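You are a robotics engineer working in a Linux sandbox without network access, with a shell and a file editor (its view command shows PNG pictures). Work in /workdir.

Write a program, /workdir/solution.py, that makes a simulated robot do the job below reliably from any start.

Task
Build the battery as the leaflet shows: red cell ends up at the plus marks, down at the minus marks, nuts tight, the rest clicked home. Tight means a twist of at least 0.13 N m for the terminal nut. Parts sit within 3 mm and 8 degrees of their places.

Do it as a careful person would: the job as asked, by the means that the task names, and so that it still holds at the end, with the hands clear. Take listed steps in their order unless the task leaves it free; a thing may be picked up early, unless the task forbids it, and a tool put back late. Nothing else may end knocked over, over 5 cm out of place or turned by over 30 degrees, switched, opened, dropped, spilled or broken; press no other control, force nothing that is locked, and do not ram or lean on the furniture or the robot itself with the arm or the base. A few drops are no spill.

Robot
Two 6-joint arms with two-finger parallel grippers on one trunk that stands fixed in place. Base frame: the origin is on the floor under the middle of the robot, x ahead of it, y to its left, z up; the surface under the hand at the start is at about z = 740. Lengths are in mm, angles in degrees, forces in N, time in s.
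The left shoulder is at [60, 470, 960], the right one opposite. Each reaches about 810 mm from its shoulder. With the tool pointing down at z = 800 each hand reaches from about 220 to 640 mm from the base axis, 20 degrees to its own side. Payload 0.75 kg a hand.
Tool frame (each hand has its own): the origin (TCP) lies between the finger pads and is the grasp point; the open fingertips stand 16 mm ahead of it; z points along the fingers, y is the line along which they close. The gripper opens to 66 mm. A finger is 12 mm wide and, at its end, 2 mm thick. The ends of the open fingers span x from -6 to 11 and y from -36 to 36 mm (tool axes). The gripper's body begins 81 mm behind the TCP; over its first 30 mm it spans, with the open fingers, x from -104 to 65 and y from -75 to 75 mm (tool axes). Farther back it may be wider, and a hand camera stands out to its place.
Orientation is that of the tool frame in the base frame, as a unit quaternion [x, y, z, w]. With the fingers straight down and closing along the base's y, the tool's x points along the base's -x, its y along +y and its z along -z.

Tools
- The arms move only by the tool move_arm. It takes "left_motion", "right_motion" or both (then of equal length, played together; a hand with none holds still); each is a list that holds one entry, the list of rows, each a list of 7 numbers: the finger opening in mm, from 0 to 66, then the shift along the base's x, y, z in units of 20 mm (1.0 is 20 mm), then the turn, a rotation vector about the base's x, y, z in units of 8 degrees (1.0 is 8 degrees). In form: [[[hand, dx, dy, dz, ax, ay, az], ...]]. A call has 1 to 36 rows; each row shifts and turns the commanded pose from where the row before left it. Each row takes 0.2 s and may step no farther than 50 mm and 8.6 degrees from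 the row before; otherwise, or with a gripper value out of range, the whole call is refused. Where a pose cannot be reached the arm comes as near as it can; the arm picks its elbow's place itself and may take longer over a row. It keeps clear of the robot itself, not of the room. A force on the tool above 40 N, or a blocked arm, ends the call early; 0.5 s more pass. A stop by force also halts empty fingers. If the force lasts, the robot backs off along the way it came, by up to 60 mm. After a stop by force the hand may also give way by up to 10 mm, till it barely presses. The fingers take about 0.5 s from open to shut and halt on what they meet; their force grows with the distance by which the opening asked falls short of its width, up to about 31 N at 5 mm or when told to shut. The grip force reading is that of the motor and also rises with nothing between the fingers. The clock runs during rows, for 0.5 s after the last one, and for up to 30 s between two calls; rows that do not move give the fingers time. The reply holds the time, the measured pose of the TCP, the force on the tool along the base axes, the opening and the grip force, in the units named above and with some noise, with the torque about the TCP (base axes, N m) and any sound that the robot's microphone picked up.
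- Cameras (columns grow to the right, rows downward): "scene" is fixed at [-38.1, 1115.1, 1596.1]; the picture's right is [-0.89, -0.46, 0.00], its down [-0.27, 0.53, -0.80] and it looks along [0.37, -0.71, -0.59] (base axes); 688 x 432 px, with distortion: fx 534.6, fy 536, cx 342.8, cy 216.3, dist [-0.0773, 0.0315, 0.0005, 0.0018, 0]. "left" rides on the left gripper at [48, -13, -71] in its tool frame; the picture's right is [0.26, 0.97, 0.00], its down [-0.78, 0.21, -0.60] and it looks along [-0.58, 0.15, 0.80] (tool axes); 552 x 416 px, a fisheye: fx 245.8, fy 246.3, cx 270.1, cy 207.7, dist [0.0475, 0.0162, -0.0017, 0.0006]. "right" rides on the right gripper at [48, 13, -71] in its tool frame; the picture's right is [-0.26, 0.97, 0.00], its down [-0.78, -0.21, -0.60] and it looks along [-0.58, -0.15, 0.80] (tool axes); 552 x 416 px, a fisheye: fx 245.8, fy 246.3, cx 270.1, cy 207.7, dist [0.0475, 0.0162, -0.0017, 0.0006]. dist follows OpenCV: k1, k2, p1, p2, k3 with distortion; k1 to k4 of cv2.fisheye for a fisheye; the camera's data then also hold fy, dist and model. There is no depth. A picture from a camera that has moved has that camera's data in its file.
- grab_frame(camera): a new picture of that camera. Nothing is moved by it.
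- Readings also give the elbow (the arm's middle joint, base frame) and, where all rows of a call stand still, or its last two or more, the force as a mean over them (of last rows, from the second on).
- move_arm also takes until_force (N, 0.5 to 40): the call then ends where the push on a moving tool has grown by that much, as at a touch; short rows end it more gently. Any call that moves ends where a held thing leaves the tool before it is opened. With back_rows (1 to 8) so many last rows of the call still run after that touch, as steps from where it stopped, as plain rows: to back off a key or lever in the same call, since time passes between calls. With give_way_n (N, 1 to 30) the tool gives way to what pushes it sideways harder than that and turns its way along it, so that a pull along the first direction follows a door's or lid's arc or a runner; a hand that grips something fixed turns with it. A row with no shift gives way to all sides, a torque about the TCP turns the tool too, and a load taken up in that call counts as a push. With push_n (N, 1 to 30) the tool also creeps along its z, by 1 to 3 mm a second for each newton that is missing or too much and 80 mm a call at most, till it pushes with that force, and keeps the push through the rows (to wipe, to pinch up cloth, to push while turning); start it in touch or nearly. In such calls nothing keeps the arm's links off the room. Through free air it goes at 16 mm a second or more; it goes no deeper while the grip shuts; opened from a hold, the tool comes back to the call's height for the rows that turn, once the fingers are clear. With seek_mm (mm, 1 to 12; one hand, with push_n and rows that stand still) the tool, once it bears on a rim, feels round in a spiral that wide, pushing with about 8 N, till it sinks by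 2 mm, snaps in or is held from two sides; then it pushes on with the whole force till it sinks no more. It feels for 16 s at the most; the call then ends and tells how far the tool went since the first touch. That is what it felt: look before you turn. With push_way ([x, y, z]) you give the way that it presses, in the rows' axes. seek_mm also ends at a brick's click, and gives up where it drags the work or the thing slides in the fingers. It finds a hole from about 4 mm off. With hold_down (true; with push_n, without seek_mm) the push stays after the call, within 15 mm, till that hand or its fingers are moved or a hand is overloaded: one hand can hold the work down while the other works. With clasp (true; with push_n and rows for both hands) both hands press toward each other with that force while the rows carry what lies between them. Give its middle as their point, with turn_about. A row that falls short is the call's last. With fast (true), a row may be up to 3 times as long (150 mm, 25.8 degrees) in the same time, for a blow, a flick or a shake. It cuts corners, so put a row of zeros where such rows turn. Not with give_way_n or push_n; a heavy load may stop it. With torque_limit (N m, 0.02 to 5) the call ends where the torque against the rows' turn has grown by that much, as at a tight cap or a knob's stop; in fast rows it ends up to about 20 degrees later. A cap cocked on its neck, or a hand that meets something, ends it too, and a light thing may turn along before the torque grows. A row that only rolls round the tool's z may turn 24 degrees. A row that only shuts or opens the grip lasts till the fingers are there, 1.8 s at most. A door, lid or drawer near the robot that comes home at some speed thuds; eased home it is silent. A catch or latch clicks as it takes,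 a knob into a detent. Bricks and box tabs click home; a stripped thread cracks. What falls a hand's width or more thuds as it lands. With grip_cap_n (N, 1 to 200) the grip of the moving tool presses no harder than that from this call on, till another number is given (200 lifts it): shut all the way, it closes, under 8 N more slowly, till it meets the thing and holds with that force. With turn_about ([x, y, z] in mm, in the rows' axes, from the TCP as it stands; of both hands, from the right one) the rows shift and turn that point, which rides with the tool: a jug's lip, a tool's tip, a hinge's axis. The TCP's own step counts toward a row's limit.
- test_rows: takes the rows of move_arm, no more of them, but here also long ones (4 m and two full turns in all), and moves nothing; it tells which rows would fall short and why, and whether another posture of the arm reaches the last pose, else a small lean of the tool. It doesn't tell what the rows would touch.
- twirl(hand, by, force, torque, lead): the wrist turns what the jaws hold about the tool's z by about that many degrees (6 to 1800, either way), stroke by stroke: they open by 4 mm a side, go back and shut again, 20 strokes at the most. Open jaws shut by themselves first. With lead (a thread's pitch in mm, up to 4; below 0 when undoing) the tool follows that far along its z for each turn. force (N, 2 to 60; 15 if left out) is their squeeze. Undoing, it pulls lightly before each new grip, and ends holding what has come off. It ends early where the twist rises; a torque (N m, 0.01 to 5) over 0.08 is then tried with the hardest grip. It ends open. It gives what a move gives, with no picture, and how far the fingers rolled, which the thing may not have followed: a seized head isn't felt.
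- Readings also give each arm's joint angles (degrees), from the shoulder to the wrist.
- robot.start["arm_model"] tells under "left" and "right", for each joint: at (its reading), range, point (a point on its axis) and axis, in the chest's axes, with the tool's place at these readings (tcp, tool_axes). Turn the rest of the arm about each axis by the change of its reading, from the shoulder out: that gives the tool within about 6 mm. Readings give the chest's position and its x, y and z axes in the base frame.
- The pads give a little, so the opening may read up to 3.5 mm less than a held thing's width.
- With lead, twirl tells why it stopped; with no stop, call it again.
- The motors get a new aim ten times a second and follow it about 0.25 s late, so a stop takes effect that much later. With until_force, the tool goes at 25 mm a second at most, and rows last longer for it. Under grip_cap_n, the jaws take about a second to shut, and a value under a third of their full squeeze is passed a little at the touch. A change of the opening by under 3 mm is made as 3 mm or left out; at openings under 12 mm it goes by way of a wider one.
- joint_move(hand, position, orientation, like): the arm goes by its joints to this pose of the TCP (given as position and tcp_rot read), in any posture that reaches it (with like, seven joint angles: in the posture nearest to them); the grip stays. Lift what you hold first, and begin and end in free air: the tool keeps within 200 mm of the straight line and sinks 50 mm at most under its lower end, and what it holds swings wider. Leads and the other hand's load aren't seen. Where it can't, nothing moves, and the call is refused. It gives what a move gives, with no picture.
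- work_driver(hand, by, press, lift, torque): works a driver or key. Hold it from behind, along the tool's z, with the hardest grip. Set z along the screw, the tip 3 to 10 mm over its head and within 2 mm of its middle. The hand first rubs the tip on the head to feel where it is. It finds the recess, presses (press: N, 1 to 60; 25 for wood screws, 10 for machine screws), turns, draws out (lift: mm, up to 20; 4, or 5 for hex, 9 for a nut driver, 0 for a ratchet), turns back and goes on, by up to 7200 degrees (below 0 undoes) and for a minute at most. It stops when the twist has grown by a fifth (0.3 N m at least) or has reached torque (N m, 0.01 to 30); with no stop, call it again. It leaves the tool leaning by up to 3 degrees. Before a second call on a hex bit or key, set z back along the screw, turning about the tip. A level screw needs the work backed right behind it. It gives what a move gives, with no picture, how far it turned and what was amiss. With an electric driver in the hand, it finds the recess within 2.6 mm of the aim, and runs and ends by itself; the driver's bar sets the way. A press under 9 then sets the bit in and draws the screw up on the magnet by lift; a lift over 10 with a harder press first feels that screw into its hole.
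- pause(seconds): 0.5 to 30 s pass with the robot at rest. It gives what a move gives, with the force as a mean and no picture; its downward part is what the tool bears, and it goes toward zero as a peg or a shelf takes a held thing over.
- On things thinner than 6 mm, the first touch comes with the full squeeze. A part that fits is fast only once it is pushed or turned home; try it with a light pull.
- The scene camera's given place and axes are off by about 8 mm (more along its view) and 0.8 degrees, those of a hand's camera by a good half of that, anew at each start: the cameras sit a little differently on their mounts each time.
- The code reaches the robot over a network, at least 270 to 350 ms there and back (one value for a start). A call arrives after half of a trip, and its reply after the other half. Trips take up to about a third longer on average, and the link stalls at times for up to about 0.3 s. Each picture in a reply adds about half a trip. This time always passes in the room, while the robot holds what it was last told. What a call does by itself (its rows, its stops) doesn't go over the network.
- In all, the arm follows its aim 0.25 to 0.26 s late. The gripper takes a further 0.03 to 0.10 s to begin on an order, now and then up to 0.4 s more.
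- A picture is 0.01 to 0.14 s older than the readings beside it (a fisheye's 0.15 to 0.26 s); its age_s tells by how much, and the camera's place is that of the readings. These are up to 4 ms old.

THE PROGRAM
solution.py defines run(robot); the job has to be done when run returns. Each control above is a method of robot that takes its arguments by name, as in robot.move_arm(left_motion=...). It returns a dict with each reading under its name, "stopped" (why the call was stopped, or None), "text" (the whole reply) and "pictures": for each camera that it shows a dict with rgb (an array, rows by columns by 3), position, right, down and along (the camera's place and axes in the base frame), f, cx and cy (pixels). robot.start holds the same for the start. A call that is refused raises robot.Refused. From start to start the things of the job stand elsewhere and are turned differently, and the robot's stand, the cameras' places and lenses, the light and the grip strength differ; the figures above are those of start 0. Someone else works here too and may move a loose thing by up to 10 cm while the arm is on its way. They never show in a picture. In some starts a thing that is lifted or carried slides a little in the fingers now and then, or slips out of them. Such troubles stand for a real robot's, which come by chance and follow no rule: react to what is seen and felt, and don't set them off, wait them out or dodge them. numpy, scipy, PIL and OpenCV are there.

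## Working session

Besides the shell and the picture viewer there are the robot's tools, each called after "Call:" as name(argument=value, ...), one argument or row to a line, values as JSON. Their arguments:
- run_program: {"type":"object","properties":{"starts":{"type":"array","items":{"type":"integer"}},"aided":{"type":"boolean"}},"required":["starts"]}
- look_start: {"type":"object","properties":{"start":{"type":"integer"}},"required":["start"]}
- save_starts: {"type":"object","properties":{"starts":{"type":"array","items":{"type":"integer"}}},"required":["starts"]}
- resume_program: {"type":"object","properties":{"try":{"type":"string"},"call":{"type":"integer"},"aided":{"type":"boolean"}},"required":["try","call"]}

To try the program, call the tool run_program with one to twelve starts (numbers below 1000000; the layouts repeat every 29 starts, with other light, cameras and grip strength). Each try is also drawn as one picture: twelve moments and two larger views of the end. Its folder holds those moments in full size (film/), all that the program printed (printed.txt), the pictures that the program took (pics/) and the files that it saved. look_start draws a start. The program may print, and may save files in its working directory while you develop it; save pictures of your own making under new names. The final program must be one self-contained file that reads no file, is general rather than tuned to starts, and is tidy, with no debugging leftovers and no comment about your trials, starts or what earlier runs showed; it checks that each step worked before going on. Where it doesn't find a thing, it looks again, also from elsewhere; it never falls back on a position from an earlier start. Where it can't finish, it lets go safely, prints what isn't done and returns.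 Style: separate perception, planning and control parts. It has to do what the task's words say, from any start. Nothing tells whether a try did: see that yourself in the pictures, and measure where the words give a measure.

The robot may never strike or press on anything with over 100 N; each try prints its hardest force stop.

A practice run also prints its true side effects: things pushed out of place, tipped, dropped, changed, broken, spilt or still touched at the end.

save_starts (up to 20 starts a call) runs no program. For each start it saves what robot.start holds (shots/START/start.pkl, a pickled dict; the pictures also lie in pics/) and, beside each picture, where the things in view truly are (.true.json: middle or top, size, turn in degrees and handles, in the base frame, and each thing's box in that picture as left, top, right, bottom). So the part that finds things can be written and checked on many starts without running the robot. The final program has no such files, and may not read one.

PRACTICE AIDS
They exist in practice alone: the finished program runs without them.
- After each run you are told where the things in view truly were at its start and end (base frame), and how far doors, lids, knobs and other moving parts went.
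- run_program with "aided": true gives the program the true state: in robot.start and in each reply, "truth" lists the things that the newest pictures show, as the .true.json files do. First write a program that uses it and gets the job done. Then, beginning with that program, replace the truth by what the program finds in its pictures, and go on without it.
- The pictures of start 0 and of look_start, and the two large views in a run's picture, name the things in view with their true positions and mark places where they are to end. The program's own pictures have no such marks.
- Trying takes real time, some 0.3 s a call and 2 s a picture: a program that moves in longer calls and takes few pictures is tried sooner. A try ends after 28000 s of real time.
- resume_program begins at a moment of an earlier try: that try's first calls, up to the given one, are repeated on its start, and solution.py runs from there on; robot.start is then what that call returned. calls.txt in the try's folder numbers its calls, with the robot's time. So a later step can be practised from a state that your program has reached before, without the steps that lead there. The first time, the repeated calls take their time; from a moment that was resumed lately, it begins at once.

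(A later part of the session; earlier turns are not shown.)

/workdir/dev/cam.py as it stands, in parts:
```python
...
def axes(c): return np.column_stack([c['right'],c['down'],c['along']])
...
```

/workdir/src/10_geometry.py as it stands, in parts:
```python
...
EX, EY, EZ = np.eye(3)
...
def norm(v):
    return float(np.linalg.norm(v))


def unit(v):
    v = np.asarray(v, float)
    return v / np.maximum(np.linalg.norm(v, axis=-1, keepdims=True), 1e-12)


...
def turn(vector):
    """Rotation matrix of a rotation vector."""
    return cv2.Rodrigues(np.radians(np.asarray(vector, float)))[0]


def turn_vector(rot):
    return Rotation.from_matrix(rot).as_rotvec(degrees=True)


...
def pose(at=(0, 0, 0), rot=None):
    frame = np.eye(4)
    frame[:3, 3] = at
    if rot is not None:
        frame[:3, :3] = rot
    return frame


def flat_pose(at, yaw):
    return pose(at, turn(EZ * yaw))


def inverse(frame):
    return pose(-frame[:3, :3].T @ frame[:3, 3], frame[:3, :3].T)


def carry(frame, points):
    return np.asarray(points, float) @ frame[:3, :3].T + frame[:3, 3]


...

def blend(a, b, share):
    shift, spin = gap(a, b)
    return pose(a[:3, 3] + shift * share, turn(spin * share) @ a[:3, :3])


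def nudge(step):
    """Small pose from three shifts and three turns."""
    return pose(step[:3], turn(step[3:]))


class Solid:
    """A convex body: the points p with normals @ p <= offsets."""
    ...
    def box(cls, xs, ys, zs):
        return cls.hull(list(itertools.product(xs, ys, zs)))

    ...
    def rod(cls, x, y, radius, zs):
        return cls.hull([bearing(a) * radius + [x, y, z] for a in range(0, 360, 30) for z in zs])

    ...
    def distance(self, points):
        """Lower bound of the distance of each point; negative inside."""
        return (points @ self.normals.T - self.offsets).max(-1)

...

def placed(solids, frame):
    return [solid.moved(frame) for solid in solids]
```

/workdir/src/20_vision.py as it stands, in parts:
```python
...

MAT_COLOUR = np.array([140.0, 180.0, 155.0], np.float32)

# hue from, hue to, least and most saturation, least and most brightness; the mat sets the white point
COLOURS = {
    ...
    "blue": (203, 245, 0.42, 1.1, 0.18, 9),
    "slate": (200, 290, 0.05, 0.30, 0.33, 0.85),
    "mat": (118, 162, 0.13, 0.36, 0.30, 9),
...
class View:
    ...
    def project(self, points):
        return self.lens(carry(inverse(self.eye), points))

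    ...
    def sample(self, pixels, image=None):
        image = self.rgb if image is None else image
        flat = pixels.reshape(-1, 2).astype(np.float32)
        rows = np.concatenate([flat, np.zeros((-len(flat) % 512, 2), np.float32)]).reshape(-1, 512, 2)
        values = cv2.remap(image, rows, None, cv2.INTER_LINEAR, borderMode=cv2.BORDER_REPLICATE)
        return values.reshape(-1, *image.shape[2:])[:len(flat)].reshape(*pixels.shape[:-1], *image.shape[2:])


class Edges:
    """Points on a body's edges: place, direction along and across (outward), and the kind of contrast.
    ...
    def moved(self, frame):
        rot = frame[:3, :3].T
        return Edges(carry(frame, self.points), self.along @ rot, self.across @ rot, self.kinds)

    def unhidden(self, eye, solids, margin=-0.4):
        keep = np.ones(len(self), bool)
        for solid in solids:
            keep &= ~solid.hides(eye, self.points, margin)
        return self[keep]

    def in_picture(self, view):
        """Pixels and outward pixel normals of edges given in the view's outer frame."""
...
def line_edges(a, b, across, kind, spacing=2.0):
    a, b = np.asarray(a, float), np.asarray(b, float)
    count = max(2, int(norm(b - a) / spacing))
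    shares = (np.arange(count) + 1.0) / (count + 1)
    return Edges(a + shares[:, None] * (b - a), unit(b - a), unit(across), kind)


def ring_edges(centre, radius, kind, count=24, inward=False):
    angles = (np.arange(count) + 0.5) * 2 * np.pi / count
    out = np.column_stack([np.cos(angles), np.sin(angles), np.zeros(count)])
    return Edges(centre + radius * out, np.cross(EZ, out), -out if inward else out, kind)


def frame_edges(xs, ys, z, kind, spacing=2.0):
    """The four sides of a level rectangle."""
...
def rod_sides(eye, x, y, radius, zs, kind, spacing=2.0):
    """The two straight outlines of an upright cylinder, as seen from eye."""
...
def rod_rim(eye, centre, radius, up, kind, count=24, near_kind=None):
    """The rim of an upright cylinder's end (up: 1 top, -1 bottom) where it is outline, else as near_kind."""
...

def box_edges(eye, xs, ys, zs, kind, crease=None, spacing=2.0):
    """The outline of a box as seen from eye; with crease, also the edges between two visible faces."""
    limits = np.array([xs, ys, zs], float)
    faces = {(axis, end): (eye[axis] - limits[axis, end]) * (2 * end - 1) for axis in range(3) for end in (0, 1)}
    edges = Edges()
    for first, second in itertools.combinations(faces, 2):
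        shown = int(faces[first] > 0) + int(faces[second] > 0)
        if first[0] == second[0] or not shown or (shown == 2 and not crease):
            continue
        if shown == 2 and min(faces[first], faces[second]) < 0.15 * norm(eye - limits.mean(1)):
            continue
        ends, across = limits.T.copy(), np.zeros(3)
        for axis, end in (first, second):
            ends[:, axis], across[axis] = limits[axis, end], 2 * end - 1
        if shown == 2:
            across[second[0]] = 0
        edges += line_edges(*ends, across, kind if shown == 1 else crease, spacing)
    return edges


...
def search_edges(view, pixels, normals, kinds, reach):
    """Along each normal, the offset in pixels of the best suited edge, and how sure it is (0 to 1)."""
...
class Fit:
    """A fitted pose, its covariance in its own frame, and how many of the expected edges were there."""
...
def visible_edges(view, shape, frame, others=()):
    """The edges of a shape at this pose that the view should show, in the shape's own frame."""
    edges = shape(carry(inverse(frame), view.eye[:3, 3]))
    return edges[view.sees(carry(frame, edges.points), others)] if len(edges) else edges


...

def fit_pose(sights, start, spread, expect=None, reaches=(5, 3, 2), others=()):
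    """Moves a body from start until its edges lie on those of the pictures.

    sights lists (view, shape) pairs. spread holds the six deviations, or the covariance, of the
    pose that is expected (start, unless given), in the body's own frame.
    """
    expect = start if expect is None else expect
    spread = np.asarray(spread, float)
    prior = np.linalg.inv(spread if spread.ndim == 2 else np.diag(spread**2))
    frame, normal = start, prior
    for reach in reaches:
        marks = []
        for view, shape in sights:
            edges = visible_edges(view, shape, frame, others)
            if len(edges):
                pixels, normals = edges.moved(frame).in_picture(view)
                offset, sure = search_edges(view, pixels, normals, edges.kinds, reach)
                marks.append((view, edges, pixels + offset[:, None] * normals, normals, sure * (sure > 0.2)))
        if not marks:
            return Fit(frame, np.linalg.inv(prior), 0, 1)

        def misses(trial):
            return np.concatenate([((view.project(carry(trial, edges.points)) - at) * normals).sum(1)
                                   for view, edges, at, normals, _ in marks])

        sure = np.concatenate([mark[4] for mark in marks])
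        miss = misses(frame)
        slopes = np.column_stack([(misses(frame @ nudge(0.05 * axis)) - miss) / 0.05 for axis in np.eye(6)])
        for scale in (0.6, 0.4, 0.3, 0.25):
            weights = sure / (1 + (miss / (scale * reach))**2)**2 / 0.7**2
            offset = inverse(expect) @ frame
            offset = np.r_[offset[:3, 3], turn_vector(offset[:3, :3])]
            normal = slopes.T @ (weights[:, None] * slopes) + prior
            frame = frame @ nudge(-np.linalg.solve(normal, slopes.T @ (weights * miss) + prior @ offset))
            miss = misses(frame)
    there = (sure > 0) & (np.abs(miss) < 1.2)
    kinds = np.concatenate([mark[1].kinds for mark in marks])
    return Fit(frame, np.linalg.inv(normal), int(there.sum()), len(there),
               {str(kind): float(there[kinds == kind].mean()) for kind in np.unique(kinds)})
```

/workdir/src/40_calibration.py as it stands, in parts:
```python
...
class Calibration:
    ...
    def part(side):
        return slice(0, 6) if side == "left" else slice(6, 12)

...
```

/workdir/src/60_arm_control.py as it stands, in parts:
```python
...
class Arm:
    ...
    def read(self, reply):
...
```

View /workdir/tmp/a.png

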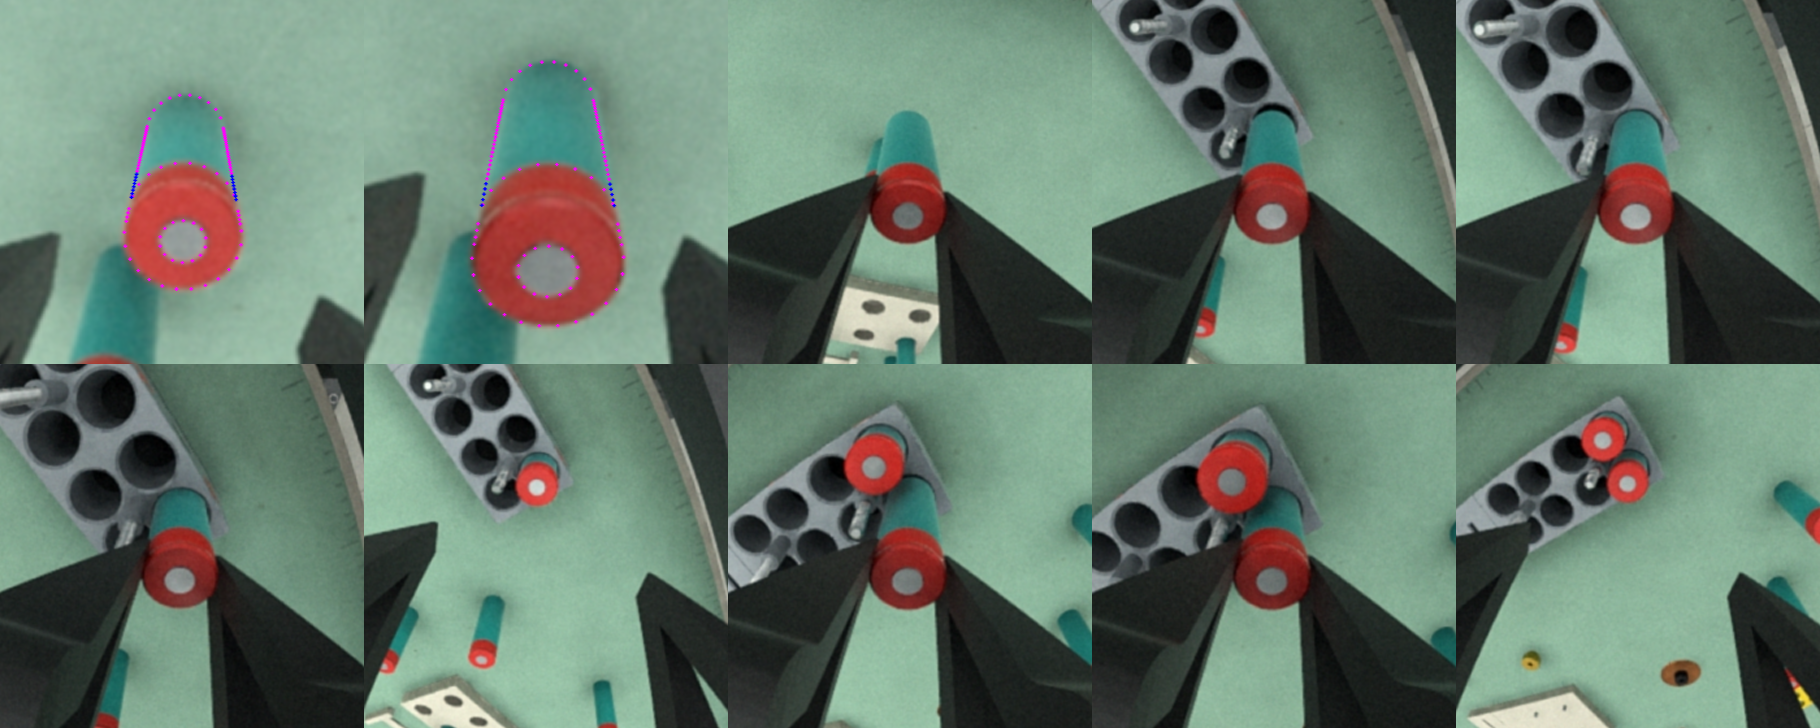

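```bash
cd /workdir; python - <<'E'
p='src/20_vision.py'; s=open(p).read()
s=s.replace('''    "slate": (200, 290, 0.05, 0.30, 0.33, 0.85),''','''    "slate": (168, 290, 0.03, 0.30, 0.33, 0.85),''')
old=s[s.index("def fit_pose("):]
new='''def fit_pose(sights, start, spread, expect=None, reaches=(5, 3, 2), others=()):
    """Moves a body from start until its edges lie on those of the pictures.

    sights lists (view, shape) pairs. spread holds the six deviations, or the covariance, of the
    pose that is expected (start, unless given), in the body's own frame. Blur makes light things
    look a little larger or smaller; that swell is fitted along with the pose.
    """
    expect = start if expect is None else expect
    spread = np.asarray(spread, float)
    prior = np.eye(7) / SWELL**2
    prior[:6, :6] = np.linalg.inv(spread if spread.ndim == 2 else np.diag(spread**2))
    frame, swell = start, 0.0
    for reach in reaches:
        marks = []
        for view, shape in sights:
            edges = visible_edges(view, shape, frame, others)
            if len(edges):
                pixels, normals = edges.moved(frame).in_picture(view)
                offset, sure = search_edges(view, pixels, normals, edges.kinds, reach)
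                marks.append((view, edges, pixels + offset[:, None] * normals, normals, sure * (sure > 0.2)))
        if not marks:
            return Fit(frame, np.linalg.inv(prior)[:6, :6], 0, 1)
        sure = np.concatenate([mark[4] for mark in marks])
        kinds = np.concatenate([mark[1].kinds for mark in marks])
        swells = np.where(np.isin(kinds, ("hole", "dark")), -1.0, kinds != "any")

        def misses(trial):
            return swell * swells + np.concatenate([((view.project(carry(trial, edges.points)) - at) * normals).sum(1)
                                                    for view, edges, at, normals, _ in marks])

        miss = misses(frame)
        slopes = np.column_stack([(misses(frame @ nudge(0.05 * axis)) - miss) / 0.05 for axis in np.eye(6)] + [swells])
        for scale in (0.6, 0.4, 0.3, 0.25):
            weights = sure / (1 + (miss / (scale * reach))**2)**2 / 0.7**2
            normal = slopes.T @ (weights[:, None] * slopes) + prior
            step = -np.linalg.solve(normal, slopes.T @ (weights * miss) + prior @ np.r_[offset_of(frame, expect), swell])
            frame, swell = frame @ nudge(step[:6]), swell + step[6]
            miss = misses(frame)
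    there = (sure > 0) & (np.abs(miss) < 1.2)
    return Fit(frame, np.linalg.inv(normal)[:6, :6], int(there.sum()), len(there),
               {str(kind): float(there[kinds == kind].mean()) for kind in np.unique(kinds)})


'''
s=s.replace(old,new)
s=s.replace('''MAT_COLOUR = np.array([140.0, 180.0, 155.0], np.float32)
''','''MAT_COLOUR = np.array([140.0, 180.0, 155.0], np.float32)
SWELL = 0.3
''')
s=s.replace('''def box_edges(''','''def rod_edges(eye, radius, zs, kind, count=24, near_kind=None):
    """The whole outline of a cylinder round the z axis."""
    return (rod_sides(eye, 0, 0, radius, zs, kind) + rod_rim(eye, zs[0] * EZ, radius, -1, kind, count, near_kind)
            + rod_rim(eye, zs[1] * EZ, radius, 1, kind, count, near_kind))


def bore_edges(eye, x, y, radius, zs, kind, count=18):
    """The outline of what shows through a round hole."""
    edges = Edges()
    for z, other in (zs, zs[::-1]):
        ring = ring_edges(np.array([x, y, z]), radius, kind, count, inward=True)
        through = ring.points + (eye - ring.points) * (other - z) / (eye[2] - z + 1e-6)
        edges += ring[np.hypot(through[:, 0] - x, through[:, 1] - y) < radius + 0.1]
    return edges


def box_edges(''')
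s=s.replace('''        flat = pixels.reshape(-1, 2).astype(np.float32)
        rows = np.concatenate([flat, np.zeros((-len(flat) % 512, 2), np.float32)]).reshape(-1, 512, 2)''','''        flat = pixels.reshape(-1, 2).astype(np.float32)
        rows = np.concatenate([flat, np.zeros((512 - len(flat) % 512, 2), np.float32)]).reshape(-1, 512, 2)''')
open(p,'w').write(s)
p='src/10_geometry.py'; s=open(p).read()
s=s.replace('''def blend(a, b''','''def offset_of(frame, reference):
    """Three shifts and three turns of a pose, in the frame of another."""
    offset = inverse(reference) @ frame
    return np.r_[offset[:3, 3], turn_vector(offset[:3, :3])]


def blend(a, b''')
s=s.replace('''def placed(solids, frame):
    return [solid.moved(frame) for solid in solids]
''','''def placed(solids, frame):
    return [solid.moved(frame) for solid in solids]


def distance_to(solids, points):
    return np.min([solid.distance(points) for solid in solids] + [np.full(len(points), 1e3)], 0)


def spread_along(rot, shifts, turns):
    """Covariance of a pose in its own frame, from deviations along and about the outer axes."""
    both = np.kron(np.eye(2), rot.T)
    return both @ np.diag(np.r_[shifts, turns]**2) @ both.T
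''')
open(p,'w').write(s)
E
cat > src/30_parts.py <<'E'
# ======================================================================================
# PERCEPTION 3: the parts' shapes. A part's frame lies in the middle of its underside as
# it is fitted; the housing's x points to the socket
# ======================================================================================

DECK = 39.7
ROWS = (-74.75, -49.0, -20.3, 5.4)
HOLES = [(x, y) for x in ROWS for y in (-12.85, 12.85)]
STUDS = (-61.85, -7.45)
STUD_TOP = 92.0
BLOCK_MIDDLE = sum(STUDS) / 2
FUSE_SLOT, BOARD_SLOT, SOCKET, SOCKET_TOP = 37.65, 58.45, 79.55, 50.9

HOUSING_SOLIDS = [Solid.box((-91, 91), (-27.5, 27.5), (0, DECK - 1)),
                  Solid.box((SOCKET - 4.4, SOCKET + 4.4), (-10, 10), (DECK, SOCKET_TOP)),
                  *(Solid.rod(x, 0, 4.5, (DECK, 66)) for x in STUDS),
                  *(Solid.rod(x, 0, 2.6, (66, STUD_TOP)) for x in STUDS)]
SPACER_LIPS = [Solid.box((end * 51.5, end * 53.5), (-25, 25), (7, 13)) for end in (-1, 1)]
DISC_SOLIDS = [Solid.rod(0, 0, 22.5, (0, 2)), Solid.rod(0, 0, 7.6, (2, 11))]
NUT_SOLIDS = [Solid.rod(0, 0, 9.5, (4, 14)), Solid.rod(0, 0, 6, (0, 4))]
FUSE_SOLIDS = [Solid.box((-4.5, 4.5), (-14.5, 14.5), (0, 21.3)), Solid.box((-0.5, 0.5), (-12.5, 12.5), (-12.6, 0))]


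def housing_shape(eye):
    edges = frame_edges((-91, 91), (-27.5, 27.5), DECK, "any", 5)
    for x, y in HOLES:
        edges += ring_edges(np.array([x, y, DECK - 0.8]), 10.97, "hole", 20)
    edges += frame_edges((FUSE_SLOT - 1.6, FUSE_SLOT + 1.6), (-12.95, 12.95), DECK - 0.8, "hole", 2.5)
    edges += frame_edges((BOARD_SLOT - 4.3, BOARD_SLOT + 4.3), (-16.4, 16.4), DECK - 0.8, "hole", 2.5)
    edges += box_edges(eye, (SOCKET - 4.4, SOCKET + 4.4), (-9.95, 9.95), (DECK, SOCKET_TOP), "amber", "bright")
    for x, y in itertools.product((-91, 91), (-27.5, 27.5)):
        edges += line_edges([x, y, 4], [x, y, DECK], [np.sign(x), np.sign(y), 0], "any", 5)
    return edges.unhidden(eye, HOUSING_SOLIDS)


def cell_shape(eye):
    edges = rod_sides(eye, 0, 0, 10.5, (1, 56), "teal", 3) + rod_sides(eye, 0, 0, 10.5, (59, 69.5), "red")
    edges += rod_rim(eye, 69.4 * EZ, 10.5, 1, "red") + rod_rim(eye, 0 * EZ, 10.5, -1, "teal")
    band = ring_edges(58.3 * EZ, 10.5, "red", 20)
    edges += Edges(band.points, band.along, -EZ, "red")[(unit(eye - band.points) * band.across).sum(1) > 0.12]
    if unit(eye - 70 * EZ)[2] > 0.3:
        edges += ring_edges(70.2 * EZ, 4.1, "red", 12, inward=True)
    return edges


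def spacer_shape(eye):
    edges = box_edges(eye, (-56, 56), (-27.5, 27.5), (0, 7), "yellow", spacing=4)
    for x, y in HOLES:
        edges += bore_edges(eye, x - BLOCK_MIDDLE, y, 11.1, (0, 7), "yellow", 14)
    return edges.unhidden(eye, SPACER_LIPS, 0.6)


def disc_shape(eye):
    edges = rod_edges(eye, 22.5, (0, 2), "orange", 36) + rod_edges(eye, 7.6, (2, 11), "dark", 20)
    return edges.unhidden(eye, DISC_SOLIDS)


def nut_shape(eye):
    edges = rod_edges(eye, 9.5, (4, 14), "yellow", 24, "bright")
    for z, up in ((14, 1), (0, -1)):
        if unit(eye - z * EZ)[2] * up > 0.3:
            edges += ring_edges(z * EZ, 2.55, "hole", 10)
    return edges


def cover_shape(eye):
    return box_edges(eye, (-56, 56), (-27.5, 27.5), (0, 30), "blue", spacing=3)


def fuse_shape(eye):
    edges = box_edges(eye, (-4.5, 4.5), (-14.4, 14.4), (0, 21.3), "orange", spacing=1.5)
    for ys in ((-12.5, -4.5), (4.5, 12.5)):
        blade = box_edges(eye, (-0.5, 0.5), ys, (-12.6, 0), "steel", spacing=1.5)
        edges += blade[blade.points[:, 2] < -1.5]
    return edges.unhidden(eye, FUSE_SOLIDS[:1])


def board_shape(eye):
    edges = box_edges(eye, (-3.9, 3.9), (-16, 16), (0, 42), "green")
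    if unit(eye - 42 * EZ)[2] > 0.3:
        for y in (-10.7, -3.6, 3.6, 10.7):
            edges += frame_edges((-1.9, 1.9), (y - 1.9, y + 1.9), 42.2, "white", 1.8)
    return edges


def cap_shape(eye):
    return box_edges(eye, (-7, 7), (-12.3, 12.3), (0, 15.8), "red", spacing=1.5)


Mark = collections.namedtuple("Mark", "colour least most height")
Pinch = collections.namedtuple("Pinch", "point axis width leans cost")
STEEP, ANY_LEAN = range(-60, 61, 10), range(-180, 180, 15)
UPRIGHT, UPSIDE_DOWN, ON_FACE, ON_EDGE = np.eye(3), turn(EX * 180), turn(EY * 90), turn(EX * 90)


class Kind:
    """A kind of part.

    marks are its blobs as seen from afar (areas in mm2), rests the ways in which it can lie, the
    usual one first. A pinch is a place where the fingers can take it, the axis along which they
    close and the angles by which the hand may lean about that axis.
    """

    def __init__(self, name, shape, solids, marks, rests, pinches, is_round=False, tilts=False):
        self.name, self.shape, self.solids, self.marks = name, shape, solids, marks
        self.pinches, self.is_round, self.tilts = pinches, is_round, tilts
        self.corners = np.vstack([solid.corners for solid in solids])
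        self.middle = (self.corners.min(0) + self.corners.max(0)) / 2
        self.radius = np.linalg.norm(self.corners - self.middle, axis=1).max()
        self.twins = [flat_pose((0, 0, 0), yaw) for yaw in range(0, 360, 15 if is_round else 180)]
        self.rests = [pose([*(-rot @ self.middle)[:2], -(self.corners @ rot[2]).min()], rot) for rot in rests]

    def bottom(self, frame):
        return carry(frame, self.corners)[:, 2].min()


def pinches_along(xs, z, leans):
    return [Pinch((x, 0, z), EY, 55, leans, abs(x) * 0.04) for x in xs]


HOUSING = Kind("housing", housing_shape, HOUSING_SOLIDS, [Mark("slate", 3000, 22000, 30)], [UPRIGHT],
               pinches_along((-70, -45, -20, 0, 20, 45, 70), 18, STEEP))
HOUSING.twins = HOUSING.twins[:1]
CELL = Kind("cell", cell_shape, [Solid.rod(0, 0, 10.5, (0, 70))],
            [Mark("red", 200, 700, 70), Mark("teal", 600, 1700, 12)], [UPRIGHT, UPSIDE_DOWN, ON_FACE],
            [Pinch((0, 0, 61), EY, 21, range(-90, 91, 15), 0), Pinch((0, 0, 9), EY, 21, range(90, 271, 15), 0)],
            is_round=True)
SPACER = Kind("spacer", spacer_shape, [Solid.box((-56, 56), (-27.5, 27.5), (0, 7)), *SPACER_LIPS],
              [Mark("yellow", 1500, 7000, 12)], [UPRIGHT], pinches_along((-40, -20, 0, 20, 40), 5, STEEP), tilts=True)
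DISC = Kind("disc", disc_shape, DISC_SOLIDS, [Mark("orange", 750, 2000, 4)], [UPRIGHT],
            [Pinch((0, 0, 8), EY, 15, STEEP, 0)], is_round=True, tilts=True)
NUT = Kind("nut", nut_shape, NUT_SOLIDS, [Mark("yellow", 170, 560, 12)], [UPRIGHT, UPSIDE_DOWN, ON_FACE],
           [Pinch((0, 0, 9), EY, 19, ANY_LEAN, 0)], is_round=True)
COVER = Kind("cover", cover_shape, [Solid.box((-56, 56), (-27.5, 27.5), (0, 30))], [Mark("blue", 3500, 11000, 24)],
             [UPRIGHT], pinches_along((-40, -20, 0, 20, 40), 16, STEEP))
FUSE = Kind("fuse", fuse_shape, FUSE_SOLIDS, [Mark("orange", 330, 900, 6)], [ON_FACE, UPRIGHT],
            [Pinch((0, 0, 13), EY, 29, range(-140, 141, 10), 0), Pinch((0, 0, 15), EX, 9, STEEP, 0)])
BOARD = Kind("board", board_shape, [Solid.box((-3.9, 3.9), (-16, 16), (0, 42))], [Mark("green", 120, 1400, 32)],
             [UPRIGHT, ON_FACE], [Pinch((0, 0, 35), EX, 7.8, STEEP, 0), Pinch((0, 0, 33), EY, 32, ANY_LEAN, 1)])
CAP = Kind("cap", cap_shape, [Solid.box((-7, 7), (-12.3, 12.3), (0, 15.8))], [Mark("red", 200, 800, 11)], [UPRIGHT],
           [Pinch((0, 0, 10), EY, 24.6, STEEP, 0), Pinch((0, 0, 10), EX, 14, STEEP, 0.5)])
LOOSE_KINDS = (CELL, SPACER, DISC, NUT, COVER, FUSE, BOARD, CAP)


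class Seat:
    """A part's place in the housing; it first meets the rest when it is travel above that place."""

    def __init__(self, name, kind, at, travel, rot=UPRIGHT):
        self.name, self.kind, self.pose, self.travel = name, kind, pose(at, rot), travel


SEATS = [
    *(Seat("plus cell", CELL, (x, y, 4), DECK - 4) for x, y in HOLES if x in ROWS[0::2]),
    *(Seat("minus cell", CELL, (x, y, 74), DECK - 4, UPSIDE_DOWN) for x, y in HOLES if x in ROWS[1::2]),
    Seat("spacer", SPACER, (BLOCK_MIDDLE, 0, 66), STUD_TOP - 66),
    *(Seat("disc", DISC, (x, 0, 74), STUD_TOP - 74) for x in STUDS),
    *(Seat("nut", NUT, (x, 0, 85), STUD_TOP - 85) for x in STUDS),
    Seat("cover", COVER, (BLOCK_MIDDLE, 0, 73), 26),
    Seat("fuse", FUSE, (FUSE_SLOT, 0, DECK), 12.6),
    Seat("board", BOARD, (BOARD_SLOT, 0, 26), DECK - 26),
    Seat("cap", CAP, (SOCKET, 0, DECK), SOCKET_TOP - DECK),
]


E
cat > tmp/t1.py <<'E'
import sys; sys.path.insert(0,'/workdir/dev')
from lib import *
for k in (HOUSING,)+LOOSE_KINDS:
    t=time.time(); e=k.shape(np.array([40.,30,190])); print(k.name,len(e),'%.1f ms'%((time.time()-t)*1e3),k.radius.round(),[r[:3,3].round(1).tolist() for r in k.rests])
E
python tmp/t1.py
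```

```text
housing 356 2.6 ms 106.0 [[0.0, 0.0, -0.0]]
cell 88 0.6 ms 37.0 [[0.0, 0.0, -0.0], [0.0, 0.0, 70.0], [-35.0, 0.0, 10.5]]
spacer 181 1.7 ms 63.0 [[0.0, 0.0, -0.0]]
disc 68 0.6 ms 23.0 [[0.0, 0.0, -0.0]]
nut 51 0.4 ms 12.0 [[0.0, 0.0, -0.0], [0.0, 0.0, 14.0], [-7.0, 0.0, 9.5]]
cover 130 0.3 ms 64.0 [[0.0, 0.0, -0.0]]
fuse 78 0.9 ms 23.0 [[-4.4, 0.0, 4.5], [0.0, 0.0, 12.6]]
board 112 1.0 ms 27.0 [[0.0, 0.0, -0.0], [-21.0, 0.0, 3.9]]
cap 70 0.3 ms 16.0 [[0.0, 0.0, -0.0]]
```

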